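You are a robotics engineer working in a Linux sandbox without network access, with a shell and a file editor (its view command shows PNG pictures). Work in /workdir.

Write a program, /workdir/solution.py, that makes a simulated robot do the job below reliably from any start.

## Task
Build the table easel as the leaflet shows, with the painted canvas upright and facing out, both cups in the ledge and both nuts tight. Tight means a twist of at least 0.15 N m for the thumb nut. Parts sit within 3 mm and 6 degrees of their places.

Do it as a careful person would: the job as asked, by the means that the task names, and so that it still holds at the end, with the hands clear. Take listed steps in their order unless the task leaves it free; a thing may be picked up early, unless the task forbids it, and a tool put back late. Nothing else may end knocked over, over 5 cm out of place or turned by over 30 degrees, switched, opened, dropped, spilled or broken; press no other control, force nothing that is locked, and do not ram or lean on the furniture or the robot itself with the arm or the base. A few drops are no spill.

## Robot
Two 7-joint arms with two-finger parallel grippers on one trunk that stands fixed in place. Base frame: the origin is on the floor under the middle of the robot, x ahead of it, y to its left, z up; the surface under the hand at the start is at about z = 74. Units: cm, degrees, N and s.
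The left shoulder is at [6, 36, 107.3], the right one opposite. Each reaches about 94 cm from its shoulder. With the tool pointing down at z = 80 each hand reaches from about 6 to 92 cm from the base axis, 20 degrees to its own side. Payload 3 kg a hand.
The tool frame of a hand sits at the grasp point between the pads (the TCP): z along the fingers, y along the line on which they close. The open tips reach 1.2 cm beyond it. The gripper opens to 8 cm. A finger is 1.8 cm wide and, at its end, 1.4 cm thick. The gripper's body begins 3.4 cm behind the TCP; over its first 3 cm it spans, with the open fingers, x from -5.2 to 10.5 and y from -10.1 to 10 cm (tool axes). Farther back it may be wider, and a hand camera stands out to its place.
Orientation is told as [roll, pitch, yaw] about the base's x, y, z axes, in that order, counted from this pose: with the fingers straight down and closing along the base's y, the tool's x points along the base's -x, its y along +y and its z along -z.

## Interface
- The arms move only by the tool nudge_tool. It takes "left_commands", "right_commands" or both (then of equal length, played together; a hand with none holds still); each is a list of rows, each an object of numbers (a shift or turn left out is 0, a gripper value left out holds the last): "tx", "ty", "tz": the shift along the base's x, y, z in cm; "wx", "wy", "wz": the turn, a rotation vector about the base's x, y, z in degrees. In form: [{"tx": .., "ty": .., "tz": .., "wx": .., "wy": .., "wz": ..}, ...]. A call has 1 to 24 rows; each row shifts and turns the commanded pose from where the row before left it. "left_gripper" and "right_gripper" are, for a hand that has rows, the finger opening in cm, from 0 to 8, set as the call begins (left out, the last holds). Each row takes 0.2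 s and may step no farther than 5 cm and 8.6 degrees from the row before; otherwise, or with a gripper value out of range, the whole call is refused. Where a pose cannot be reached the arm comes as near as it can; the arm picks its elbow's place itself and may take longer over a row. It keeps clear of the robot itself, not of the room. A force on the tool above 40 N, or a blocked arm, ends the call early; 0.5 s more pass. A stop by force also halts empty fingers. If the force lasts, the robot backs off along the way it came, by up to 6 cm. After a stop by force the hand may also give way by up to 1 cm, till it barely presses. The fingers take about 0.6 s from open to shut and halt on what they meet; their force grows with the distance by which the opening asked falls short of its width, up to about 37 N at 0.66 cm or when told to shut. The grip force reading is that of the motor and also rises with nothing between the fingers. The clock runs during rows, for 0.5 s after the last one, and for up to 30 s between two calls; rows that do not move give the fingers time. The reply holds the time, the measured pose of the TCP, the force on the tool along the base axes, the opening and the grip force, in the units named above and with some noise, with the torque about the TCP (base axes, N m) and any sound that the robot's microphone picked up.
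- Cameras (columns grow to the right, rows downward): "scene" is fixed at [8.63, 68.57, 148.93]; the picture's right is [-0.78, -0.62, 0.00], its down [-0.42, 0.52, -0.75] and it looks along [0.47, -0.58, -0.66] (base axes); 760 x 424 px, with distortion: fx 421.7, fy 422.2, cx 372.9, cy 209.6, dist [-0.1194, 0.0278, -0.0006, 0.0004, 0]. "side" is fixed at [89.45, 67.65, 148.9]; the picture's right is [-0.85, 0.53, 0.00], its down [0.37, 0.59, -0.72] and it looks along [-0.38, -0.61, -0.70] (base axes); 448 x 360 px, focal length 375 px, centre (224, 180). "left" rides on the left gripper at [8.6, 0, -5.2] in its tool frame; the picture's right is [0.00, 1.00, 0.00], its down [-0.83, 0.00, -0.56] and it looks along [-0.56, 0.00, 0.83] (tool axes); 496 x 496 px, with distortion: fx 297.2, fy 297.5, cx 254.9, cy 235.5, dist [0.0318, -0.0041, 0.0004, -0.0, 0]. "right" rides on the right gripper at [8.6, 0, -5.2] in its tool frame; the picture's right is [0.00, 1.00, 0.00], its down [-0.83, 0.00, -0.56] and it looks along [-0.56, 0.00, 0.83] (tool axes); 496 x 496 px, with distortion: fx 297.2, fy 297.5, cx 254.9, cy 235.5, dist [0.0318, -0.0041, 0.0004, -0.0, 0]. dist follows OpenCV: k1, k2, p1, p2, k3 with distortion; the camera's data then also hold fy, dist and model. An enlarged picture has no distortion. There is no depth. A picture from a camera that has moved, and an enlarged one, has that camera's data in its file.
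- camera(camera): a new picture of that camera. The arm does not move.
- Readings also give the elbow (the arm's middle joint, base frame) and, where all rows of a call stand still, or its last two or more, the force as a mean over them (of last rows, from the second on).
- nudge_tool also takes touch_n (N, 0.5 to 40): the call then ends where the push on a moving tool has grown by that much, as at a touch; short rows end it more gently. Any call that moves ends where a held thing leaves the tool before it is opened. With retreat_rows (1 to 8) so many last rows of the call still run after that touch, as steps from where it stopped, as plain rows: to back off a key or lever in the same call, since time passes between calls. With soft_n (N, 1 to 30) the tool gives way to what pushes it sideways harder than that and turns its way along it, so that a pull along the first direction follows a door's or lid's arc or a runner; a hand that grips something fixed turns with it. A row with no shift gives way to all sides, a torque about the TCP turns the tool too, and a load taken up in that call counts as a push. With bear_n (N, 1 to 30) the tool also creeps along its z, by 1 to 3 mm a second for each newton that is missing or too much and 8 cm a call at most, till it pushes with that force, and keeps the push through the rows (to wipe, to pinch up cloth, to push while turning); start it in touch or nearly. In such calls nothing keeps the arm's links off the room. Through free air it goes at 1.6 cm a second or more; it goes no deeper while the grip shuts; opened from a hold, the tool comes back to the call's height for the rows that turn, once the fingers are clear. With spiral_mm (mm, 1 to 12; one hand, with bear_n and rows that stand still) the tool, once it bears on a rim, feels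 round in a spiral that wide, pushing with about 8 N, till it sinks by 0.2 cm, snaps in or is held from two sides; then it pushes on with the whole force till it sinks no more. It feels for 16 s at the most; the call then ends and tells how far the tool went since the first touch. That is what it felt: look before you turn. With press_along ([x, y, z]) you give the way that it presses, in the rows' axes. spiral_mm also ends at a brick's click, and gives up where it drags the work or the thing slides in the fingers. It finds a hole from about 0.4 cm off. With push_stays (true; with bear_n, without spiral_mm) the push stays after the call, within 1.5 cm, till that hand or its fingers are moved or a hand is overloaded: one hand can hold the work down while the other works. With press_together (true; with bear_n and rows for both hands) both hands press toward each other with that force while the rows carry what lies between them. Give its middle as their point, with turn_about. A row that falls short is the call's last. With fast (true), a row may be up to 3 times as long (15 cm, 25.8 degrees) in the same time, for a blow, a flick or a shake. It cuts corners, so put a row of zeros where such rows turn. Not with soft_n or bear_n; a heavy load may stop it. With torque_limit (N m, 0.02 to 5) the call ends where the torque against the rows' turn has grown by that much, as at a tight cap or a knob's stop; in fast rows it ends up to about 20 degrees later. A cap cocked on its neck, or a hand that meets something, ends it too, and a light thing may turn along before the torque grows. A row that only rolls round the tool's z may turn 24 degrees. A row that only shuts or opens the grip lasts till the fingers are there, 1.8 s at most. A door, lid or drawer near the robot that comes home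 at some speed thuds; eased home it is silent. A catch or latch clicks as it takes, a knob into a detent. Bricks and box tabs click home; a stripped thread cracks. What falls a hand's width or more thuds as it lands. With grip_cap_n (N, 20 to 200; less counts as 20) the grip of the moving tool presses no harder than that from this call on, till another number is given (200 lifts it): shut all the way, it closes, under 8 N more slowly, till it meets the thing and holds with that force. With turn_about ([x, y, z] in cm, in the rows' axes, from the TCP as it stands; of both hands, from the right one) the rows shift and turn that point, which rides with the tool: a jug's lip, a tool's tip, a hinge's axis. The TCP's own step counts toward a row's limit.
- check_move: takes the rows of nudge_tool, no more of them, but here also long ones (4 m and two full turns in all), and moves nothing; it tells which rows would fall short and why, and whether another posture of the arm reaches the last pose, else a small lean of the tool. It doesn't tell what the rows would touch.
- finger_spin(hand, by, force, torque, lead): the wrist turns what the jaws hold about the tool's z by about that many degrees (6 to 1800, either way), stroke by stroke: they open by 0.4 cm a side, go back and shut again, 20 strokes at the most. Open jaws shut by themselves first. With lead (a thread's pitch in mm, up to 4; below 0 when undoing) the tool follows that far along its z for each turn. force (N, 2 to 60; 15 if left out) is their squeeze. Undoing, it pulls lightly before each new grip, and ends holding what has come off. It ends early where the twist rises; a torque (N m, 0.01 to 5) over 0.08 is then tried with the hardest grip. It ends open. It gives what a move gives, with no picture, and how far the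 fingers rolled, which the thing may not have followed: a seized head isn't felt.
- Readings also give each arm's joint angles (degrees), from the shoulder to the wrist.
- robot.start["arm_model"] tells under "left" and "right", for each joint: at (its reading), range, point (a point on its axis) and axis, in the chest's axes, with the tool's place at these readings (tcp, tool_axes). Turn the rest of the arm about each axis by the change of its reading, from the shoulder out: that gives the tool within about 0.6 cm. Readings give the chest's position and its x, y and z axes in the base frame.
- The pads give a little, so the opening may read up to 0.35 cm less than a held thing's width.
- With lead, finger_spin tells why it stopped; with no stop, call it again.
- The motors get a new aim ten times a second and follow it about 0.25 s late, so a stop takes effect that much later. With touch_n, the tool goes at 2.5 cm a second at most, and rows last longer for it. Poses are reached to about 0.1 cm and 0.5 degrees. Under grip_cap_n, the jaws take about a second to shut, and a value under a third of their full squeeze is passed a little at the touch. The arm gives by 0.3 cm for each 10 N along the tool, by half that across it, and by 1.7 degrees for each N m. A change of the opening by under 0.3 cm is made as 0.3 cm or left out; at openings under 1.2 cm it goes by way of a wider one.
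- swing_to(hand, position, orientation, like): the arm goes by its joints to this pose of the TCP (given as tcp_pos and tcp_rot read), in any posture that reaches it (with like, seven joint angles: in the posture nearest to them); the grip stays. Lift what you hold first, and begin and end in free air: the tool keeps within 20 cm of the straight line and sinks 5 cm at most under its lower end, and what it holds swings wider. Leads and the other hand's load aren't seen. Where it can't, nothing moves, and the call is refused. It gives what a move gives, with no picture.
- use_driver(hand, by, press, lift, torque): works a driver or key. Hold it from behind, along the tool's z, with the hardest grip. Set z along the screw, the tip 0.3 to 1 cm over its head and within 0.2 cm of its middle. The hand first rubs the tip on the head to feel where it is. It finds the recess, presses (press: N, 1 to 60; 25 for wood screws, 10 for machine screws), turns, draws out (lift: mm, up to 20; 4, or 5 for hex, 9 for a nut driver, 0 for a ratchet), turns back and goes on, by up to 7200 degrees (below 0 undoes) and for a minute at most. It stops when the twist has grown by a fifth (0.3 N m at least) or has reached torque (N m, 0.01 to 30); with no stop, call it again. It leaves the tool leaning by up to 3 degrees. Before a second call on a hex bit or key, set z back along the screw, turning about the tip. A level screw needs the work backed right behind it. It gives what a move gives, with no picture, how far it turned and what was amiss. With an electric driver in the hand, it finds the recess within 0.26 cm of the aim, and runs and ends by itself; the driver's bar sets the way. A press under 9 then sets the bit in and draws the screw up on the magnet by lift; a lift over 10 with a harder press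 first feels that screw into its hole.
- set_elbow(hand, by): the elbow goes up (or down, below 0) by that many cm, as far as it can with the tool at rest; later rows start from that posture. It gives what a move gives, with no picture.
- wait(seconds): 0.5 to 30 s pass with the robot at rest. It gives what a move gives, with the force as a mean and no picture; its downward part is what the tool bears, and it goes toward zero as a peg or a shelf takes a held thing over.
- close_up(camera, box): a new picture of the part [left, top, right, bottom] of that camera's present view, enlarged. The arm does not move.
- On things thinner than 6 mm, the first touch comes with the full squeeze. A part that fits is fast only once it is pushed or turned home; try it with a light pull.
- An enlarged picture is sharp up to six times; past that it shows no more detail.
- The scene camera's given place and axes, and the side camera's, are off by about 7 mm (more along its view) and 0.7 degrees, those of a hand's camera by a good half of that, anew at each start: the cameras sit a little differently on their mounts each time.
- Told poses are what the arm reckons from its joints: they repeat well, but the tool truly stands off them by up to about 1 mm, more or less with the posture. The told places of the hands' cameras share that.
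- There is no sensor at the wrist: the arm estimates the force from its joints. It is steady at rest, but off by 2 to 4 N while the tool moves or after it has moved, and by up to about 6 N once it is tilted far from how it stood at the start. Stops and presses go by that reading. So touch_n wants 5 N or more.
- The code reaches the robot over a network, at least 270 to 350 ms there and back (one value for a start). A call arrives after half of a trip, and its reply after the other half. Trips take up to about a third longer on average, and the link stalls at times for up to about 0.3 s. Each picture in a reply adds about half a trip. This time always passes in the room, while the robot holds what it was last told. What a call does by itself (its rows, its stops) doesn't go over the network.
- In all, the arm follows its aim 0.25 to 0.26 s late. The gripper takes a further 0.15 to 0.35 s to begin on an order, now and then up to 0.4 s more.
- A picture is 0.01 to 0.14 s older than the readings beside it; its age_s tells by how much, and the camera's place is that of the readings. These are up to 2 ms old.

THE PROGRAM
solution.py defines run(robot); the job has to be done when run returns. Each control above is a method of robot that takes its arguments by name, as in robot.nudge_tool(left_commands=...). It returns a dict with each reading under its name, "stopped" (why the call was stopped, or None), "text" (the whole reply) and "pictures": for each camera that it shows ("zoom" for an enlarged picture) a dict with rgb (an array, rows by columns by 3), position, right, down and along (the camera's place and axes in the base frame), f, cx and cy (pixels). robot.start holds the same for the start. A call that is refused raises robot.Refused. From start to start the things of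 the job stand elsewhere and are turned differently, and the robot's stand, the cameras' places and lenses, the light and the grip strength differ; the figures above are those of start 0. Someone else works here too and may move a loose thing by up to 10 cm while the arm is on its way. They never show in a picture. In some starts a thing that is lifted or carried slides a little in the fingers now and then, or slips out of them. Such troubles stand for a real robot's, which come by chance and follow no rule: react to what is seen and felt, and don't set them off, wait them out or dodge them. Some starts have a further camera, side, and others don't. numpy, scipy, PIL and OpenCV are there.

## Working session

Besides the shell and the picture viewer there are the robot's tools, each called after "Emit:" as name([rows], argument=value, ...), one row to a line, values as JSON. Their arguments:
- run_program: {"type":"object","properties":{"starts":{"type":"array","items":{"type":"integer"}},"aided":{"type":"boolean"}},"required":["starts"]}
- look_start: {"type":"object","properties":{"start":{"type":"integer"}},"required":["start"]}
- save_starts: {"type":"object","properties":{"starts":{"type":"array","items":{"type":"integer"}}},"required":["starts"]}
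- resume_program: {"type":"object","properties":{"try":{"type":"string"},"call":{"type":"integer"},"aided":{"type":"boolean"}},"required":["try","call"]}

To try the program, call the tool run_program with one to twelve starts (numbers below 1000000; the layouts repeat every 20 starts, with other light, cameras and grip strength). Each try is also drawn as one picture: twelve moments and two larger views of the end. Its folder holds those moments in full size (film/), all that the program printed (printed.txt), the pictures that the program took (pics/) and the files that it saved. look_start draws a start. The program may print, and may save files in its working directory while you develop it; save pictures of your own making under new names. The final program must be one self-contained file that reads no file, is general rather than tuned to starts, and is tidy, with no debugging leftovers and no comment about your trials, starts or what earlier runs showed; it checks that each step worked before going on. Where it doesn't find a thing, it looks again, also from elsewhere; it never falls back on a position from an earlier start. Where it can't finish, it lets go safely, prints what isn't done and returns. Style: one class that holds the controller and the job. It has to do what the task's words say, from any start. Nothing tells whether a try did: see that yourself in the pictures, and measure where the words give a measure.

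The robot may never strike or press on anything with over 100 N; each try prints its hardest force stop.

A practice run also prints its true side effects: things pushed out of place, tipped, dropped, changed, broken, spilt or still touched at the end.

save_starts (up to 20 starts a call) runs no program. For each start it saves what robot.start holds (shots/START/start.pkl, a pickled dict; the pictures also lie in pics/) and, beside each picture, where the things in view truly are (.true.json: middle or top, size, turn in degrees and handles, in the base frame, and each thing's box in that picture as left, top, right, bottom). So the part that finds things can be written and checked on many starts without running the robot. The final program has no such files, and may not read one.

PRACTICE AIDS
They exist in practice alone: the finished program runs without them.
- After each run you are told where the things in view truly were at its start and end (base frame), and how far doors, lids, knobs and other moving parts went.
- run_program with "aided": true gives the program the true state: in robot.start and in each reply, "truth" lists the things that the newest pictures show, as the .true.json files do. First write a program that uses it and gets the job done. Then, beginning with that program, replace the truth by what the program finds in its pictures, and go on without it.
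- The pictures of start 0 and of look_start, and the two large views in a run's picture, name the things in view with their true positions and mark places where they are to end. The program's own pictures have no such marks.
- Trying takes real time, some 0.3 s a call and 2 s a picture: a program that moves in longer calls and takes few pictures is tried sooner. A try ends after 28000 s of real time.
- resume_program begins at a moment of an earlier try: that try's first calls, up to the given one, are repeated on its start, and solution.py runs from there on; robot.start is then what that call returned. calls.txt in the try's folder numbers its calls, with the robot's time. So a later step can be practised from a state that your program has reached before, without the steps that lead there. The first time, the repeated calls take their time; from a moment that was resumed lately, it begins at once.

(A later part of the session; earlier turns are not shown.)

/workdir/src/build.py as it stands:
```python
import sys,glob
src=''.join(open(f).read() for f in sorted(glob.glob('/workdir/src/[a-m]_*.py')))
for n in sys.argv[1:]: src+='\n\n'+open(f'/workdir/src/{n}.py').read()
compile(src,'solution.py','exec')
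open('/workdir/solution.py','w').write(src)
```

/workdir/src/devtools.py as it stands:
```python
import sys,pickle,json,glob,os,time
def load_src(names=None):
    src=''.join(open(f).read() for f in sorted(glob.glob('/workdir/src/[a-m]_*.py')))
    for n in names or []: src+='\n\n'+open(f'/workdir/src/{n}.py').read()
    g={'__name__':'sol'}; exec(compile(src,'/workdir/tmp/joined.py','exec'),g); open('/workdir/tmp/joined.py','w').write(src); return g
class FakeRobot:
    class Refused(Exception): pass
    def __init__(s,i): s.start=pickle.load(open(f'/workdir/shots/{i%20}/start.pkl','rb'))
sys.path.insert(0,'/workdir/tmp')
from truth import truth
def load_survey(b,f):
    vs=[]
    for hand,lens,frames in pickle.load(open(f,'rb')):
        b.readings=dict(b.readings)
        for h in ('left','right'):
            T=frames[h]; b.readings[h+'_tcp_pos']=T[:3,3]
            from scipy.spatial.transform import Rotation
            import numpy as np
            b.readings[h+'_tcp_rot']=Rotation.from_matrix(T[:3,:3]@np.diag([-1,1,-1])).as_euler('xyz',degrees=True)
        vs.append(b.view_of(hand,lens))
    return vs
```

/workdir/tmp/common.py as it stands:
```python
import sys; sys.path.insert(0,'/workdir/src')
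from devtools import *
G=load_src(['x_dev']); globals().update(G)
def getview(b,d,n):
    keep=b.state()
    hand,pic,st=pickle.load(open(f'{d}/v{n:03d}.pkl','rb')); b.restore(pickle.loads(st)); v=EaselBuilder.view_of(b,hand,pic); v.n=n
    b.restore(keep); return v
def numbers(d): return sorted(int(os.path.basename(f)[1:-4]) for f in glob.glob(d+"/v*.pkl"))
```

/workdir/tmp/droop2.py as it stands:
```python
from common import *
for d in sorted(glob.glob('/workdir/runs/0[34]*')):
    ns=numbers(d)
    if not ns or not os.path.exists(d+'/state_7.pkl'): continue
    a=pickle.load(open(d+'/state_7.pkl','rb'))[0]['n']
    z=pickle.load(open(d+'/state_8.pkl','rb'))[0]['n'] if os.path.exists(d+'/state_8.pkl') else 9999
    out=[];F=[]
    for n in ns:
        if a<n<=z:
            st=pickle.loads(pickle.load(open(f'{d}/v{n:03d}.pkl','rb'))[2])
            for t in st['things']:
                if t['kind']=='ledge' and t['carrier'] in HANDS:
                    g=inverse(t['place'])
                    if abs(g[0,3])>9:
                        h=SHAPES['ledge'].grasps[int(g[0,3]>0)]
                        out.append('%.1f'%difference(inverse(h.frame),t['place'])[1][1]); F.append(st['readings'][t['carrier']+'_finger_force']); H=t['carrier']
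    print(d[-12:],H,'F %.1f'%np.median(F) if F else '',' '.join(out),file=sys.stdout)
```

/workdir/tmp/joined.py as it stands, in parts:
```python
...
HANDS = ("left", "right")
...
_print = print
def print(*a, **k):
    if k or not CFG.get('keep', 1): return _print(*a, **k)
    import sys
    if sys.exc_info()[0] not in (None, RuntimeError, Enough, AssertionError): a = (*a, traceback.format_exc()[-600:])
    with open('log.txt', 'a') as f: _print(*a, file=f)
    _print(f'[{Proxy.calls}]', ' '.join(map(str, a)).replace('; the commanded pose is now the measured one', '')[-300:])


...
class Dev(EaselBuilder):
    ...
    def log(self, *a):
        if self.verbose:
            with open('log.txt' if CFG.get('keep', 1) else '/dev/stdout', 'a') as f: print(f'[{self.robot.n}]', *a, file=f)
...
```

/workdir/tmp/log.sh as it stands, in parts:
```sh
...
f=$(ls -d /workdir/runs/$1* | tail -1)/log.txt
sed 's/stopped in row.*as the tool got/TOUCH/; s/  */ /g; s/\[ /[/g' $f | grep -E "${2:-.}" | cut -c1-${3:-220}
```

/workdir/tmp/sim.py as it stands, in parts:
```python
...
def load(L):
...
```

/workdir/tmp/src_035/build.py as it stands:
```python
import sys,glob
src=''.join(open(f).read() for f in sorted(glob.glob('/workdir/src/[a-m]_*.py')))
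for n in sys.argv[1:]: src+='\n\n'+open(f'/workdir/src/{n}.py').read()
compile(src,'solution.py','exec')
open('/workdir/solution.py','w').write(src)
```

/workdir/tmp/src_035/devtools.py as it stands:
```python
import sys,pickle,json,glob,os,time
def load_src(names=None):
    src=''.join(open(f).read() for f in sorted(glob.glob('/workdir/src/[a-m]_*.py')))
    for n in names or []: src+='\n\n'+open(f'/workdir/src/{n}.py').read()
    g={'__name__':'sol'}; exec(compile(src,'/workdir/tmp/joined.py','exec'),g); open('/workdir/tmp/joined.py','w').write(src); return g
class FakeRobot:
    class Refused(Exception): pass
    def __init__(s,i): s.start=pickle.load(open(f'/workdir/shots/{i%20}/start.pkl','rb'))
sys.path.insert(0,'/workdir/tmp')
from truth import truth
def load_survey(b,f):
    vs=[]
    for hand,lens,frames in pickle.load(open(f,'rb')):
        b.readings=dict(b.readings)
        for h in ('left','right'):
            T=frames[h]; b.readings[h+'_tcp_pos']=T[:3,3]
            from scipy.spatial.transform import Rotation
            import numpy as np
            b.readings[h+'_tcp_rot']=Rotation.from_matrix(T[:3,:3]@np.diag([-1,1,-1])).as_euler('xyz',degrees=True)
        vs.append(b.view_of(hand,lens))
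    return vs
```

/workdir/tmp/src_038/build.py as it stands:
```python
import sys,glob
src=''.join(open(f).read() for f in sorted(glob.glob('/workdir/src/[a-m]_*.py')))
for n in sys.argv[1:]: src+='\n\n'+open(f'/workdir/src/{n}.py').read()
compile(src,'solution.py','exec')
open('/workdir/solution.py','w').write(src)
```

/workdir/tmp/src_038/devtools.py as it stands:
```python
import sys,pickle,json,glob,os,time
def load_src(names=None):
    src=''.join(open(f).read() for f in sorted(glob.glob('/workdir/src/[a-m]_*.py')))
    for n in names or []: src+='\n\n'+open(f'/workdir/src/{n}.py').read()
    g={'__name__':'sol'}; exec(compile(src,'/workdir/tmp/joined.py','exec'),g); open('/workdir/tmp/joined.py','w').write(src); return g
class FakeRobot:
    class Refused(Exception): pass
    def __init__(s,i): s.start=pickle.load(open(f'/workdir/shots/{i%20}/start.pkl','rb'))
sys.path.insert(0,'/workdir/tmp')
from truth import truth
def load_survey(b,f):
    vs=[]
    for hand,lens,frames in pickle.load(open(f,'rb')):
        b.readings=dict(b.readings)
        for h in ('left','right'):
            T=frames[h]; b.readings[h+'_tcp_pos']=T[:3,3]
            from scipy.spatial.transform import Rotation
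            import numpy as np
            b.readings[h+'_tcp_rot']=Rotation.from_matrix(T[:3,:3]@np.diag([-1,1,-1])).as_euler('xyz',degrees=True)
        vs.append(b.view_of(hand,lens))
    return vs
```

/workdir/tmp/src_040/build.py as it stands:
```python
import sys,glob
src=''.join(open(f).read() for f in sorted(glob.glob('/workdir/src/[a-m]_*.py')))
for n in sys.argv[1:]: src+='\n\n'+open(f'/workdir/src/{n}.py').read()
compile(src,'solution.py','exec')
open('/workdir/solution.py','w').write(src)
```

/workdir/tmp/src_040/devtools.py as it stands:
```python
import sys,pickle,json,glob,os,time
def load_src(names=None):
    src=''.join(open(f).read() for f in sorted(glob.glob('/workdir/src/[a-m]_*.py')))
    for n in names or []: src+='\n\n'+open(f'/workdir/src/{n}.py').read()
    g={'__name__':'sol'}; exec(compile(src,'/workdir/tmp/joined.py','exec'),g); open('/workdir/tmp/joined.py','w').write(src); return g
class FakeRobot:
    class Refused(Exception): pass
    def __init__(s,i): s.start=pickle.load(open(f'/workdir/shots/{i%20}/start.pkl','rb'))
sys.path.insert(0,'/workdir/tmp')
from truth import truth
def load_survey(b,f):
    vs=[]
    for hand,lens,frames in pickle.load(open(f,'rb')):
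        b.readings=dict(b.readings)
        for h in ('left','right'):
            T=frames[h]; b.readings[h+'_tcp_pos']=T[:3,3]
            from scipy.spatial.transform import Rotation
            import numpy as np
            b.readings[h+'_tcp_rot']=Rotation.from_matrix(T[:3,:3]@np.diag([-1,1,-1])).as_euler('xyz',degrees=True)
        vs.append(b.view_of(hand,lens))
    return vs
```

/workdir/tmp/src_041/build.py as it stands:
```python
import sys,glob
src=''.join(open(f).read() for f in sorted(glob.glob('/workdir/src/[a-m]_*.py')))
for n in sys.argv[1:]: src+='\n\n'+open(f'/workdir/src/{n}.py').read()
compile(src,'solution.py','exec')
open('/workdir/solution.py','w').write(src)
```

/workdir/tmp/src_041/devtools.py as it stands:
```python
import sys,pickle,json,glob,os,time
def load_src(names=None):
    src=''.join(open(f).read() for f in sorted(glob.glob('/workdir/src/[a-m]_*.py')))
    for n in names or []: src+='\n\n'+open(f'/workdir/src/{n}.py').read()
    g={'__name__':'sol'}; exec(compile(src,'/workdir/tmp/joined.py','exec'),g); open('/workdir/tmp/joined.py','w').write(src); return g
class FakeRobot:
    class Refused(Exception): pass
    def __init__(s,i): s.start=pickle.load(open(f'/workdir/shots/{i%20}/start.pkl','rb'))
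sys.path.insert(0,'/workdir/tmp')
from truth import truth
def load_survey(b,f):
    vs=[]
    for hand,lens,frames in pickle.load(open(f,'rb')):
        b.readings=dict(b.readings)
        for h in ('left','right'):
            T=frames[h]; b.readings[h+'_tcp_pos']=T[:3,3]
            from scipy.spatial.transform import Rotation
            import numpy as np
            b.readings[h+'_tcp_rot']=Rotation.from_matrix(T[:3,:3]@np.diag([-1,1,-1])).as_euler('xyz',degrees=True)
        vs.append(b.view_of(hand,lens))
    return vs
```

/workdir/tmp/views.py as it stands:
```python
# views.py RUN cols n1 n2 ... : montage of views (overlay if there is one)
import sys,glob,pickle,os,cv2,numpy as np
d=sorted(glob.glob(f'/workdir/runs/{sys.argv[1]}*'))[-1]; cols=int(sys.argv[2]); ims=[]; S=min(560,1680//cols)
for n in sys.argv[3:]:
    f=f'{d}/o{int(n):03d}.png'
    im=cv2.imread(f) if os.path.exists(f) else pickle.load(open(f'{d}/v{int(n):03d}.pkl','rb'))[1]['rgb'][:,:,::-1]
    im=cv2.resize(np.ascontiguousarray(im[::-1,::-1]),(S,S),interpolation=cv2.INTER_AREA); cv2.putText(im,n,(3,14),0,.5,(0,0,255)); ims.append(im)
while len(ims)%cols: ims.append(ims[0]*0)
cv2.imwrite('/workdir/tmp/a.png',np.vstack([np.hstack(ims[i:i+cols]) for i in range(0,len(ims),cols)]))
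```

```bash
cd /workdir/tmp && export OMP_NUM_THREADS=1 && sed -i 's#runs/0\[34\]\*#runs/04[34]*#' droop2.py && python3 droop2.py; for r in ../runs/044_*; do echo "--- $r"; sed -n '/== 7/,/== 8/p' $r/log.txt | sed 's/stopped in row.*as the tool got/TOUCH/; s/  */ /g; s/\[ /[/g' | cut -c1-150 | grep -v "== \|take ledge"; done; cat simk7.txt | cut -c1-220
```

```text
044_start156 left F 23.8 0.2 -0.8 -2.7 -2.7 -2.8 -2.8 -2.8 -3.0 -2.8 -2.9 -3.0 -2.9 -3.1
044_start183 left F 21.0 -0.5 -1.0 -1.4 -1.4 -1.4 -1.4 -1.4 -1.6 -1.4 -1.5 -1.5 -1.6 -1.6
044_start191 left F 24.9 -0.4 -3.2 -3.3 -3.3 -3.3 -3.3 -3.3 -3.4 -3.4 -3.4 -3.4 -3.5 -3.5
044_start195 left F 21.8 0.1 -2.7 -2.7 -2.7 -2.7 -2.7 -2.7 -2.8 -2.7 -2.7 -2.7 -2.7 -2.8
044_start207 left F 23.1 -0.0 -0.2 -0.5 -0.5 -0.5 -0.5 -0.5 -0.7 -0.6 -0.6 -0.7 -0.9 -0.8
044_start225 left F 22.9 0.1 -3.0 -3.3 -3.3 -3.4 -3.4 -3.4 -3.6 -3.5 -3.6 -3.7 -4.0 -3.9
044_start244 right F 39.0 0.3 -0.3 -0.3 -0.3 -0.3 -0.3 -0.3 -0.3 -0.3 -0.3 -0.3 -0.4 -0.4
044_start249 left F 29.1 -0.0 -0.2 -0.3 -0.3 -0.3 -0.3 -0.3 -0.5 -0.3 -0.4 -0.4 -0.5 -0.5
044_start250 right F 34.8 0.1 -0.3 -0.5 -0.5 -0.5 -0.5 -0.5 -0.6 -0.5 -0.5 -0.5 -0.5 -0.6
044_start253 left F 27.8 0.0 -0.2 -0.5 -0.5 -0.6 -0.6 -0.6 -0.7 -0.5 -0.5 -0.6 -0.6 -0.6
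044_start254 left F 27.1 -0.0 -0.2 -0.5 -0.5 -0.6 -0.6 -0.6 -0.9 -0.8 -0.8 -0.9 -0.9 -0.8
044_start257 left F 38.0 0.2 0.0 -0.3 -0.3 -0.4 -0.4 -0.4 -0.5 -0.4 -0.5 -0.5 -0.4 -0.6
--- ../runs/044_start156
[548] fit upright@base v548 sup [0.61 0.58 0. ] n=78 d [0.05 -0.05 0.01] [-0. 0.3 0.1]
[548] fit upright@base v548 sup [0.66 0.61 0. ] n=78 d [0.04 -0.04 0.01] [-0.1 0.3 -0.2]
[566] inspect ledge [-0.01 0.01 -0.02] [0. 0.3 -0.2]
--- ../runs/044_start183
[477] fit easel@None v477 sup [0.82 0.94 0. ] n=71 d [0. -0. -0.] [-0. 0. 0.]
[477] fit easel@None v477 sup [0.82 0.94 0. ] n=71 d [0. -0. -0.] [-0. 0. 0.]
[477] fit easel@None v477 sup [0.82 0.94 0. ] n=71 d [0.02 0.02 -0.04] [-0.5 0.1 -0.2]
[477] fit upright@base v477 sup [0.72 0.65 0. ] n=82 d [-0.07 -0.07 0.01] [0.2 -0.4 -0.3]
[477] fit upright@base v477 sup [0.74 0.73 0. ] n=78 d [-0.05 -0.09 -0.02] [-0. -0.1 0. ]
[497] inspect ledge [-0.06 -0.03 -0. ] [-0.1 -0.3 -0. ]
--- ../runs/044_start191
[498] fit easel@None v498 sup [0.86 0.9 0. ] n=66 d [0. -0. -0.01] [-0. 0. 0.]
[498] fit easel@None v498 sup [0.86 0.9 0. ] n=66 d [0. -0. -0.01] [-0. 0. 0.]
[498] fit easel@None v498 sup [0.88 0.9 0. ] n=66 d [0.02 0.01 -0.03] [-0.4 0. -0.2]
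[498] fit upright@base v498 sup [0.69 0.54 0. ] n=68 d [-0.07 -0.07 -0. ] [0.2 -0.3 -0.4]
[498] fit upright@base v498 sup [0.64 0.61 0. ] n=61 d [-0.1 -0.08 -0.02] [-0. -0.3 0.4]
[518] inspect ledge [-0.04 -0.09 -0.02] [0.1 -0.3 -0.1]
--- ../runs/044_start195
[480] fit upright@base v480 sup [0.58 0.33] n=53 d [-0.04 -0.12 -0.02] [-0. -0.3 -0.2]
[482] fit easel@None v482 sup [0.79 0.97 0. ] n=62 d [0.01 -0. -0.01] [-0. -0. 0.]
[482] fit easel@None v482 sup [0.79 0.97 0. ] n=62 d [0.01 -0. -0.01] [-0. -0. 0.]
[482] fit easel@None v482 sup [0.85 0.97 0. ] n=64 d [0.04 -0.01 -0.07] [-0.3 -0. -0.1]
[482] fit upright@base v482 sup [0.58 0.33 0. ] n=53 d [-0.04 -0.11 -0.02] [-0.1 -0.3 -0.2]
[482] fit upright@base v482 sup [0.65 0.62 0. ] n=75 d [-0.07 -0.08 0. ] [0.2 -0.2 0.1]
[502] inspect ledge [-0.05 -0.13 -0.02] [0.2 -0.3 -0.2]
--- ../runs/044_start207
[500] fit upright@base v500 sup [0.7 0.62 0. ] n=89 d [-0.06 -0.06 -0.03] [-0. -0.1 -0.4]
[500] fit upright@base v500 sup [0.65 0.65 0. ] n=87 d [-0.04 -0.02 -0.01] [0.2 -0.4 0. ]
[520] inspect ledge [0.01 -0.06 -0.01] [0.7 -0.5 -0.3]
--- ../runs/044_start225
[514] nudge_tool left {'touch_n': 5} -> TOUCH F [-0.5, -1.9, -1.2] at [41.65 49.5 76.5 ] op 5.58
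[536] fit upright@base v536 sup [0.77 0.67 0. ] n=91 d [-0.05 -0.1 -0.05] [0. -0.1 -0.1]
[536] fit upright@base v536 sup [0.68 0.65 0. ] n=91 d [-0.06 -0.1 -0.01] [0.2 -0.1 -0.8]
[556] inspect ledge [-0.03 -0.04 0. ] [0.3 -0.2 -0.1]
--- ../runs/044_start244
[631] fit upright@base v631 sup [0.6 0.49] n=65 d [0.03 -0.03 0.01] [-0. 0.1 0.4]
[633] fit upright@base v633 sup [0.61 0.49 0. ] n=65 d [0.05 -0.04 0. ] [0. 0.1 0.4]
[633] fit upright@base v633 sup [0.73 0.63 0. ] n=80 d [0.09 -0.04 -0.02] [-0.1 0.4 -0.1]
[653] inspect ledge [0.07 -0.08 -0.04] [0.4 0.4 -0. ]
--- ../runs/044_start249
[525] nudge_tool left {'touch_n': 5} -> TOUCH F [1.1, -0.6, 2.3] at [58.42 47.8 76.45] op 5.6
[546] fit easel@None v546 sup [0.85 0.94 0. ] n=70 d [0. -0. -0.01] [-0. 0. -0.]
[546] fit easel@None v546 sup [0.85 0.94 0. ] n=70 d [0. -0. -0.01] [-0. 0. -0.]
[546] fit easel@None v546 sup [0.87 0.94 0. ] n=71 d [0.03 0.02 -0.06] [-0.5 0.1 -0.2]
[546] fit upright@base v546 sup [0.71 0.56 0. ] n=68 d [-0.05 -0.08 -0.04] [-0. -0.3 -0.5]
[546] fit upright@base v546 sup [0.73 0.68 0. ] n=82 d [-0.07 -0.03 0. ] [0.2 -0.4 -0.7]
[566] inspect ledge [0.01 0.06 0.02] [0.2 -0.7 0.3]
--- ../runs/044_start250
[526] fit easel@None v526 sup [0.77 0.91 0. ] n=68 d [-0.01 -0. 0.03] [0. 0. -0.]
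[526] fit easel@None v526 sup [0.77 0.91 0. ] n=68 d [-0.01 -0. 0.03] [0. 0. -0.]
[526] fit easel@None v526 sup [0.82 0.91 0. ] n=71 d [-0.01 -0.04 0.03] [0.5 0.1 0.2]
[526] fit upright@base v526 sup [0.75 0.74 0. ] n=86 d [0.08 -0.03 -0.04] [-0.2 0.3 -0.1]
[526] fit upright@base v526 sup [0.66 0.55 0. ] n=75 d [0.03 -0.05 -0. ] [0. 0.3 0.2]
[546] inspect ledge [-0.07 -0.05 0.02] [0.4 0.8 -0.3]
--- ../runs/044_start253
[507] nudge_tool left {'touch_n': 5} -> TOUCH F [0.0, 1.0, 0.4] at [59.06 -14.01 76.49] op 5.6
[527] fit upright@base v527 sup [0.58 0.44] n=63 d [-0.06 -0.06 -0. ] [0. 0.2 0.4]
[529] fit easel@None v529 sup [0.8 0.95 0. ] n=86 d [-0.01 0. 0.01] [0.1 -0. -0. ]
[529] fit easel@None v529 sup [0.8 0.95 0. ] n=86 d [-0.01 0. 0.01] [0.1 -0. -0. ]
[529] fit easel@None v529 sup [0.83 0.95 0. ] n=87 d [0. -0.03 -0.01] [0.7 0. 0.3]
[529] fit upright@base v529 sup [0.65 0.6 0. ] n=70 d [0.04 -0.03 -0.03] [-0.1 0.2 -0.2]
[529] fit upright@base v529 sup [0.58 0.44 0. ] n=63 d [-0.04 -0.06 -0. ] [0. 0.2 0.4]
[549] inspect ledge [0.02 -0.01 0.07] [-0.5 1.1 -0.1]
--- ../runs/044_start254
[454] nudge_tool left {'touch_n': 5} -> TOUCH F [-1.5, 0.7, -0.8] at [44.72 40.1 76.49] op 5.6
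[477] fit upright@base v477 sup [0.77 0.7 0. ] n=83 d [-0.05 -0.12 -0.07] [-0.1 -0.1 -0.4]
[477] fit upright@base v477 sup [0.66 0.61 0. ] n=79 d [-0.04 -0.12 -0. ] [0.2 -0.2 -0.2]
[497] inspect ledge [-0.02 -0.12 -0.05] [0.2 -0.2 -0. ]
--- ../runs/044_start257
[476] nudge_tool left {'touch_n': 5} -> TOUCH F [-1.7, 0.7, 0.3] at [45.14 40.49 76.39] op 5.58
[498] fit easel@None v498 sup [0.83 0.91 0. ] n=70 d [-0. 0. 0.] [-0. 0. 0.]
[498] fit easel@None v498 sup [0.83 0.91 0. ] n=70 d [-0. 0. 0.] [-0. 0. 0.]
[498] fit easel@None v498 sup [0.85 0.91 0. ] n=72 d [0.01 0.03 -0.02] [-0.5 0.1 -0.2]
[498] fit upright@base v498 sup [0.69 0.66 0. ] n=74 d [-0.1 -0.1 -0.05] [-0. -0.2 0.3]
[498] fit upright@base v498 sup [0.68 0.62 0. ] n=77 d [-0.07 -0.06 0.01] [0.2 -0.2 -0.4]
[518] inspect ledge [-0.08 -0.07 -0.03] [0.2 -0.3 -0.2]
0 [63. 32. 76.] [0. 0. 1.] [2.09 1.2   inf 1.84] 2s L:led Rh:led
1 [73. 32. 76.] [0. 0. 1.] [1.9  1.23  inf 1.76] 3s L:led Rh:led
2 [75. 50. 76.] [0. 0. 1.] [1.6  1.23  inf 1.51] 1s L:led
3 [52. 37. 78.] [0. 1. 0.] [2.04  inf  inf  inf] 6s L:led down R:led Lh:led
4 [65. 49. 76.] [0. 0. 1.] [1.96 1.21  inf 1.68] 0s L:led
5 [51. 43. 78.] [0. 1. 0.] [2.19  inf  inf  inf] 14s L:led down R:led Lh:led
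6 [64. 34. 76.] [0. 0. 1.] [1.87  inf  inf  inf] 22s L:led down R:led Lh:led
7 [66. 41. 78.] [ 0. -1.  0.] [1.89 1.21  inf 1.59] 2s L:led Rh:led
8 [66. 41. 76.] [0. 0. 1.] [1.83 1.22  inf 1.71] 3s L:led Rh:led
Traceback (most recent call last):
  File "/workdir/tmp/simk.py", line 17, in <module>
    try: b.do_step(kind,seat)
         ~~~~~~~~~^^^^^^^^^^^
  File "/workdir/tmp/joined.py", line 2037, in do_step
    thing = self.seated(seat) or self.mount_part(kind, seat)
                                 ~~~~~~~~~~~~~~~^^^^^^^^^^^^
  File "/workdir/tmp/joined.py", line 1910, in mount_part
    hand, goal = self.fetch(kind, seat)
                 ~~~~~~~~~~^^^^^^^^^^^^
  File "/workdir/tmp/joined.py", line 1861, in fetch
    elif not any(self.salvage(thing) for thing in things):
             ~~~^^^^^^^^^^^^^^^^^^^^^^^^^^^^^^^^^^^^^^^^^
  File "/workdir/tmp/joined.py", line 1861, in <genexpr>
    elif not any(self.salvage(thing) for thing in things):
                 ~~~~~~~~~~~~^^^^^^^
  File "/workdir/tmp/joined.py", line 1748, in salvage
    self.lay_down(way.hand)
    ~~~~~~~~~~~~~^^^^^^^^^^
  File "/workdir/tmp/joined.py", line 1717, in lay_down
    self.find_swung(hand)
    ~~~~~~~~~~~~~~~^^^^^^
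  File "/workdir/tmp/joined.py", line 1684, in find_swung
    best = self.best_fit(thing, [view], slack)
  File "/workdir/tmp/joined.py", line 1542, in best_fit
    result = self.fit(thing, views, slack, axes, search=False)
  File "/workdir/tmp/joined.py", line 859, in fit
    blockers = [self.blockers(view, (thing, *thing.parts)) for view in views]
                ~~~~~~~~~~~~~^^^^^^^^^^^^^^^^^^^^^^^^^^^^^
  File "/workdir/tmp/joined.py", line 748, in blockers
    bodies = list(view.hands)
                  ^^^^^^^^^^
AttributeError: 'NoneType' object has no attribute 'hands'
0 [56. 32. 78.] [0. 1. 0.] [2.09 1.2   inf 1.84] 1s L:led Rh:led
1 [64. 37. 76.] [ 0.  0. -1.] [1.9  1.23  inf 1.76] 1s L:led Rh:led
2 [73. 49. 78.] [ 0. -1.  0.] [1.6  1.23  inf 1.51] 2s L:led Rh:led
3 [55. 39. 76.] [ 0.  0. -1.] [2.04  inf  inf  inf] 6s L:led down R:led Lh:led
4 [62. 39. 78.] [0. 1. 0.] [1.96 1.21  inf 1.68] 2s L:led Rh:led
5 [55. 43. 76.] [0. 0. 1.] [2.19  inf  inf  inf] 10s L:led down L:led
6 [70. 33. 76.] [0. 0. 1.] [1.87  inf  inf  inf] 23s L:led down R:led Lh:led
7 [65. 40. 76.] [0. 0. 1.] [1.89 1.21  inf 1.59] 1s L:led
8 [63. 31. 76.] [0. 0. 1.] [1.83 1.22  inf 1.71] 4s L:led Rh:led
9 [65. 56. 78.] [ 0. -1.  0.] [1.81  inf  inf  inf] 29s L:led down R:led Lh:led
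10 [64. 38. 78.] [ 0. -1.  0.] [1.92 1.21  inf 1.67] 1s L:led Rh:led
11 [59. 53. 76.] [0. 0. 1.] [1.83  inf  inf  inf] 7s L:led down L:led
12 [60. 33. 78.] [ 0. -1.  0.] [1.91  inf  inf  inf] 14s L:led down R:led Lh:led
13 [61. 44. 76.] [0. 0. 1.] [1.68 1.23  inf  inf] 1s L:led
14 [63. 45. 77.] [ 0. -1.  0.] [2.18  inf  inf  inf] 13s L:led down R:led Lh:led
15 [68. 24. 78.] [0. 1. 0.] [2.02 1.23  inf 1.81] 1s L:led Rh:led
16 [60. 40. 78.] [0. 1. 0.] [1.96 1.21  inf 1.57] 2s L:led Rh:led
17 [61. 47. 76.] [ 0.  0. -1.] [1.95  inf  inf  inf] 17s L:led down R:led Lh:led
18 [63. 47. 76.] [0. 0. 1.] [1.72  inf  inf  inf] 8s L:led down L:led
19 [62. 54. 75.] [0. 0. 1.] [2.04  inf  inf  inf] 5s L:led down L:led
```

```bash
cd /workdir/tmp && sed -n '/== 10/,/== 11/p' ../runs/044_start254/log.txt | sed 's/stopped in row.*as the tool got/TOUCH/; s/  */ /g; s/\[ /[/g' | cut -c1-200; grep "== " ../runs/044_start254/log.txt | tr '\n' ' '; awk '{if ($2-p>25) print $0, $2-p; p=$2}' ../runs/044_start254/calls.txt | head -30
```

```text
[566] == 10 cpu 117
[569] take nut left at [38.9 -13.9 76.3] z [-0. 0. -1.] x [0.03 1. 0. ]
[589] fit easel@None v589 sup [0.15 0.86 0.06 0.85] n=437 d [0.01 -0.01 0. ] [0.3 -0.5 -0. ]
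[589] fit easel@None v589 sup [0.61 0.87 0.47 0.86] n=472 d [0.02 -0.01 0.02] [0.3 -0.5 -0. ]
[591] fit easel@None v591 sup [0.14 0.87 0.06 0.87 0.85] n=644 d [-0.01 0.01 -0. ] [0.4 -0.6 -0. ]
[595] nudge_tool left {'touch_n': 6} -> TOUCH F [0.9, -0.1, 0.3] at [48.31 8.71 101.21] op 2.42
[612] fit nut@base v612 sup [0.11] n=15 d [-0.01 -0.01 0.01] [0.2 0. 0. ]
[617] fit nut@base v617 sup [0.13] n=18 d [0.05 0.01 0.01] [-0.1 -0. -0. ]
[622] fit nut@base v622 sup [0.15] n=19 d [0.06 0.06 -0.05] [-0.1 -0.4 0. ]
[646] finger_spin right {'hand': 'right', 'by': 900, 'lead': 1, 'force': 20, 'torque': 0.23} -> the twist at the wrist rose to the torque asked for F [0.3, 0.8, 0.0] at [48.21 9.01 100.52] op 3.74
[647] fit nut@base v647 sup [0.22] n=29 d [-0.01 0.01 -0.01] [-0.2 -0.3 0. ]
[651] finger_spin right {'hand': 'right', 'by': 900, 'lead': 1, 'force': 20, 'torque': 0.23} -> the twist at the wrist rose to the torque asked for F [-1.4, 0.4, -0.5] at [48.03 8.88 100.53] op 3.74
[652] fit nut@base v652 sup [0.4] n=52 d [-0.03 0.01 0.01] [0.1 0.8 0. ]
[655] inspect nut [0.09 -0.12 0.05] [1. -0.1 -0.1]
[655] == 11 cpu 127
[70] == -1 cpu 42 [118] == 0 cpu 47 [165] == 1 cpu 56 [198] == 2 cpu 60 [233] == 3 cpu 62 [285] == 4 cpu 72 [337] == 5 cpu 80 [388] == 6 cpu 89 [436] == 7 cpu 95 [497] == 8 cpu 107 [531] == 9 cpu 111 [566] == 10 cpu 117 [655] == 11 cpu 127 [682] == t682 cpu 131 [749] == 12 cpu 140 [781] == 13 cpu 150 [815] == 14 cpu 157 58 133.8 s check_move 27.5
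598 1245.8 s finger_spin 28.2
611 1336.0 s finger_spin 62.7
616 1403.9 s finger_spin 62.6
621 1477.3 s finger_spin 68.1
626 1543.3 s finger_spin 60.8
631 1610.2 s finger_spin 61.6
636 1687.1 s finger_spin 71.4
641 1762.9 s finger_spin 70.5
646 1807.2 s finger_spin 39.1
651 1844.4 s finger_spin 32
710 1968.7 s finger_spin 28.9
720 2046.7 s finger_spin 62.3
725 2114.8 s finger_spin 62.8
730 2189.7 s finger_spin 69.6
735 2271.1 s finger_spin 76.2
740 2347.2 s finger_spin 70.7
745 2420.0 s finger_spin 67.4
```

```bash
cd /workdir/tmp && for r in ../runs/044_* ../runs/041_* ../runs/040_*; do echo "$(basename $r) $(awk '{if ($4=="finger_spin") printf "%d ", $2-p; p=$2}' $r/calls.txt)"; done; sed -n '/== 11/,/== 12/p' ../runs/044_start254/log.txt | sed 's/stopped in row.*as the tool got/TOUCH/; s/  */ /g; s/\[ /[/g' | cut -c1-200; python3 views.py 044_start254 5 612 617 622 627 632 637 642 647 652 660 721 726 731 736 741
```

```text
044_start156 28 61 61 24 15 19 63 62 12 12 
044_start183 19 60 59 12 12 19 60 60 15 11 
044_start191 29 63 62 13 12 19 62 62 13 12 
044_start195 27 59 59 21 12 28 61 60 12 11 
044_start207 28 62 62 13 12 28 62 62 13 12 
044_start225 28 62 62 13 14 29 53 61 13 21 
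044_start244 20 63 64 22 15 20 54 63 17 17 
044_start249 28 53 61 12 22 29 61 62 13 48 
044_start250 19 55 62 23 15 30 55 64 26 13 
044_start253 19 53 61 12 20 27 61 61 12 12 
044_start254 28 62 62 68 60 61 71 70 39 32 28 62 62 69 76 70 67 
044_start257 29 64 64 42 30 28 54 64 14 62 
041_start220 28 62 62 16 14 27 62 63 13 12 
041_start221 28 63 63 13 12 28 62 62 12 12 
041_start222 19 54 62 14 22 28 63 63 21 12 
041_start223 29 53 62 15 14 28 63 63 13 12 
041_start224 20 62 63 13 14 19 54 62 16 16 
041_start225 
041_start226 29 54 63 13 23 20 54 63 13 12 
041_start235 29 63 65 16 42 20 63 63 14 13 
041_start236 28 64 61 21 15 29 63 62 12 12 
041_start237 29 62 62 12 60 54 19 53 61 21 61 69 
041_start238 28 62 63 21 14 28 61 62 16 76 
041_start239 28 62 62 26 31 28 53 62 12 12 
040_start203 29 63 63 13 12 20 54 62 14 21 
040_start204 20 62 62 13 12 20 62 63 12 12 
040_start205 20 64 63 16 12 20 63 63 14 12 
040_start206 28 53 63 13 14 28 62 62 12 11 
040_start207 29 62 62 17 12 28 62 61 12 12 
040_start208 29 65 65 17 12 20 54 63 14 13 
040_start209 28 62 61 13 24 20 54 61 12 12 
040_start210 20 63 63 13 14 20 54 64 17 13 
040_start211 20 54 63 21 12 28 61 61 21 12 
040_start212 29 55 65 27 13 30 65 66 13 13 
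040_start213 28 64 64 13 12 20 66 65 13 14 
040_start214 20 55 65 47 16 20 65 64 38 18 
[655] == 11 cpu 127
[655] take nut right at [39.2 -7.3 76.3] z [-0. -0. -1.] x [-0.87 -0.49 0. ]
[658] fit nut@None v658 sup [0.27] n=37 d [0.06 0.06 0.03] [0. -0.3 0.7]
[660] fit nut@None v660 sup [0.85 0. ] n=117 d [-0.01 -0. 0.01] [-0.1 0.1 0.8]
[660] fit nut@None v660 sup [0.86 0. ] n=118 d [-0.01 -0. 0.01] [-0.1 0.1 0.8]
[660] fit nut@None v660 sup [0.84 0. ] n=117 d [-0. -0. 0.] [-0. 0. 1.5]
Trouble: the nut is not where it was expected.
[660] free_hands
[682] missing []
[682] == t682 cpu 131
[682] take nut right at [31.4 -8.5 76.3] z [-0. -0. -1.] x [-0.5 -0.86 0. ]
[685] fit nut@None v685 sup [0.25] n=34 d [-0.01 -0.02 0.14] [-1.2 0.5 1.4]
[697] fit easel@None v697 sup [0.42 0.62] n=104 d [-0.02 -0.04 0.07] [-0.3 0.1 0. ]
[701] fit easel@None v701 sup [0.44 0.62 0.4 0.61] n=208 d [0. 0.01 0.04] [-0.3 0.2 0.1]
[703] fit easel@None v703 sup [0.38 0.65 0.38 0.62 0.66] n=312 d [0.02 0.01 0.03] [-0.4 0.2 0.1]
[703] fit easel@None v703 sup [0.95 0.72 0.37 0.71 0.73] n=364 d [0.01 0.01 0.05] [-0.7 0.2 -0. ]
[715] fit nut@base v715 sup [0.45] n=62 d [-0.07 -0.05 -0.13] [-2.7 -0.8 0.7]
[721] fit nut@base v721 sup [0.1] n=13 d [-0.08 0.03 -0.07] [-0.1 -0.1 -0. ]
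[726] fit nut@base v726 sup [0.12] n=15 d [-0.01 -0.01 -0.01] [0.1 -0.1 -0. ]
[731] fit nut@base v731 sup [0.22] n=27 d [0. 0. -0.01] [-0.6 0.3 0. ]
[735] finger_spin right {'hand': 'right', 'by': 900, 'lead': 1, 'force': 20, 'torque': 0.23} -> the twist at the wrist rose to the torque asked for F [-0.8, 0.3, -0.4] at [48.7 21.05 100.44] op 3.85
[736] fit nut@base v736 sup [0.28] n=34 d [0.02 -0.01 -0. ] [-0.4 -0.5 -0. ]
[741] fit nut@base v741 sup [0.18] n=20 d [0.01 0.03 -0.04] [0.1 -0. 0. ]
[749] inspect nut [0.09 -0.03 0.06] [0.1 -0.2 -0.1]
[749] == 12 cpu 140
```

View /workdir/tmp/a.png

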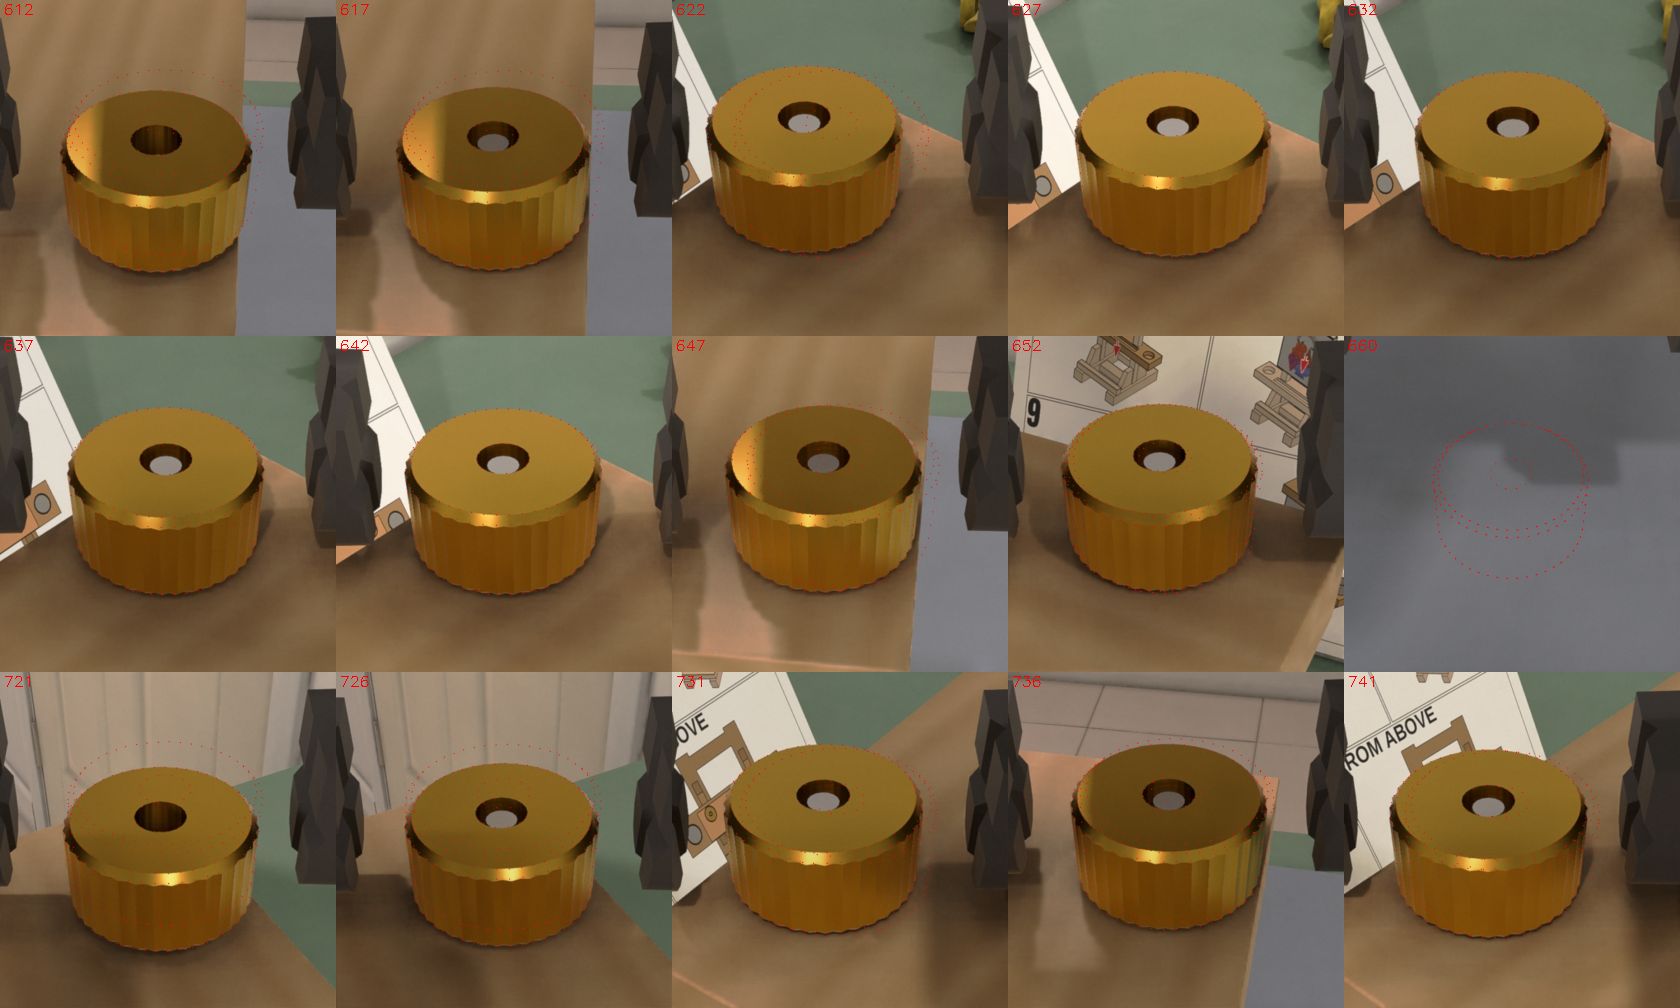

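```bash
cd /workdir; cd tmp; cat > t2.py <<'EOF'
from common import *
for d in sorted(glob.glob('/workdir/runs/04[04]*')):
    F={h:[] for h in HANDS}
    for n in numbers(d)[::3]:
        st=pickle.loads(pickle.load(open(f'{d}/v{n:03d}.pkl','rb'))[2])
        for t in st['things']:
            if t['carrier'] in HANDS: F[t['carrier']].append(st['readings'][t['carrier']+'_finger_force'])
    sp=[l.split()[2] for l in open(d+'/log.txt') if 'finger_spin' in l]
    p=0; T=[]
    for l in open(d+'/calls.txt'):
        w=l.split()
        if len(w)>3:
            if w[3]=='finger_spin': T.append(int(float(w[1])-p))
            p=float(w[1])
    print(d[-12:],{h:round(float(np.median(F[h])),1) if F[h] else None for h in HANDS},''.join(s[0] for s in sp),T,file=sys.stdout)
EOF
OMP_NUM_THREADS=1 python3 t2.py
```

```text
040_start203 {'left': 41.0, 'right': 41.0} rrrr [29, 63, 63, 13, 12, 20, 54, 62, 14, 21]
040_start204 {'left': 27.9, 'right': 27.9} rrrr [20, 62, 62, 13, 12, 20, 62, 63, 12, 12]
040_start205 {'left': 39.0, 'right': 39.0} rrll [20, 64, 63, 16, 12, 20, 63, 63, 14, 12]
040_start206 {'left': 29.0, 'right': 28.9} rrrr [28, 53, 63, 13, 14, 28, 62, 62, 12, 11]
040_start207 {'left': 22.9, 'right': 23.0} rrll [29, 62, 62, 17, 12, 28, 62, 61, 12, 12]
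040_start208 {'left': 35.0, 'right': 34.9} rrrr [29, 65, 65, 17, 12, 20, 54, 63, 14, 13]
040_start209 {'left': 33.0, 'right': 33.0} rrll [28, 62, 61, 13, 24, 20, 54, 61, 12, 12]
040_start210 {'left': 41.0, 'right': 40.9} rrrr [20, 63, 63, 13, 14, 20, 54, 64, 17, 13]
040_start211 {'left': 24.0, 'right': 23.8} rrll [20, 54, 63, 21, 12, 28, 61, 61, 21, 12]
040_start212 {'left': 42.0, 'right': 42.0} rrll [29, 55, 65, 27, 13, 30, 65, 66, 13, 13]
040_start213 {'left': 41.9, 'right': 42.0} rrll [28, 64, 64, 13, 12, 20, 66, 65, 13, 14]
040_start214 {'left': 43.0, 'right': 42.9} rrrr [20, 55, 65, 47, 16, 20, 65, 64, 38, 18]
044_start156 {'left': 23.9, 'right': 23.9} rrll [28, 61, 61, 24, 15, 19, 63, 62, 12, 12]
044_start183 {'left': 20.9, 'right': 21.1} rrrr [19, 60, 59, 12, 12, 19, 60, 60, 15, 11]
044_start191 {'left': 25.0, 'right': 25.1} rrll [29, 63, 62, 13, 12, 19, 62, 62, 13, 12]
044_start195 {'left': 21.9, 'right': 21.9} rrrr [27, 59, 59, 21, 12, 28, 61, 60, 12, 11]
044_start207 {'left': 23.0, 'right': 22.9} rrll [28, 62, 62, 13, 12, 28, 62, 62, 13, 12]
044_start225 {'left': 22.9, 'right': 22.9} rrll [28, 62, 62, 13, 14, 29, 53, 61, 13, 21]
044_start244 {'left': 39.0, 'right': 39.0} rrrr [20, 63, 64, 22, 15, 20, 54, 63, 17, 17]
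044_start249 {'left': 29.1, 'right': 28.8} rrll [28, 53, 61, 12, 22, 29, 61, 62, 13, 48]
044_start250 {'left': 35.0, 'right': 34.9} rrrr [19, 55, 62, 23, 15, 30, 55, 64, 26, 13]
044_start253 {'left': 28.0, 'right': 28.1} rrll [19, 53, 61, 12, 20, 27, 61, 61, 12, 12]
044_start254 {'left': 27.0, 'right': 26.9} rrr [28, 62, 62, 68, 60, 61, 71, 70, 39, 32, 28, 62, 62, 69, 76, 70, 67]
044_start257 {'left': 37.9, 'right': 38.0} rrrr [29, 64, 64, 42, 30, 28, 54, 64, 14, 62]
```

```bash
cd /workdir && sed -n '608,630p' runs/044_start254/calls.txt && cat > src/x_t.py <<'EOF'
def run(robot):
    def show(r, tag):
        _print(tag, '|', r['stopped'], '|', [l for l in r['text'].split('\n') if not l.startswith(('left_', 'right_', 'chest', 'clock'))], r['right_moment'], r['right_wrist_force'], r['right_tcp_pos'], r['right_tcp_rot'], r['right_joint angles'], r['clock'])
    for k in range(3):
        show(robot.finger_spin(hand='right', by=900, lead=1, force=20, torque=0.23), 'same')
    show(robot.finger_spin(hand='right', by=360, lead=1, force=20, torque=0.17), '0.17')
    show(robot.finger_spin(hand='right', by=360, lead=1, force=40, torque=0.23), 'f40')
    show(robot.finger_spin(hand='right', by=360, force=40, torque=0.23), 'no lead')
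    r = robot.nudge_tool(right_commands=[{'tz': 0}] * 8, right_gripper=0); show(r, 'shut')
    for k in range(8):
        r = robot.nudge_tool(right_commands=[{'wz': -2.0}] * 2 + [{'tz': 0}] * 3); _print(k, r['right_moment'], r['right_tcp_rot'], r['right_finger_force'], r['right_opening'])
    r = robot.nudge_tool(right_commands=[{'tz': 0}] * 8, right_gripper=3.8); show(r, 'open')
EOF
python3 src/build.py x_dev x_t
```

```text
608 1268.8 s close_up
609 1271.2 s nudge_tool
610 1273.3 s nudge_tool
611 1336.0 s finger_spin
612 1336.4 s close_up
613 1338.2 s nudge_tool
614 1339.8 s nudge_tool
615 1341.3 s nudge_tool
616 1403.9 s finger_spin
617 1404.3 s close_up
618 1406.2 s nudge_tool
619 1407.7 s nudge_tool
620 1409.2 s nudge_tool
621 1477.3 s finger_spin
622 1477.7 s close_up
623 1479.5 s nudge_tool
624 1481.0 s nudge_tool
625 1482.5 s nudge_tool
626 1543.3 s finger_spin
627 1543.7 s close_up
628 1545.5 s nudge_tool
629 1547.1 s nudge_tool
630 1548.6 s nudge_tool
```

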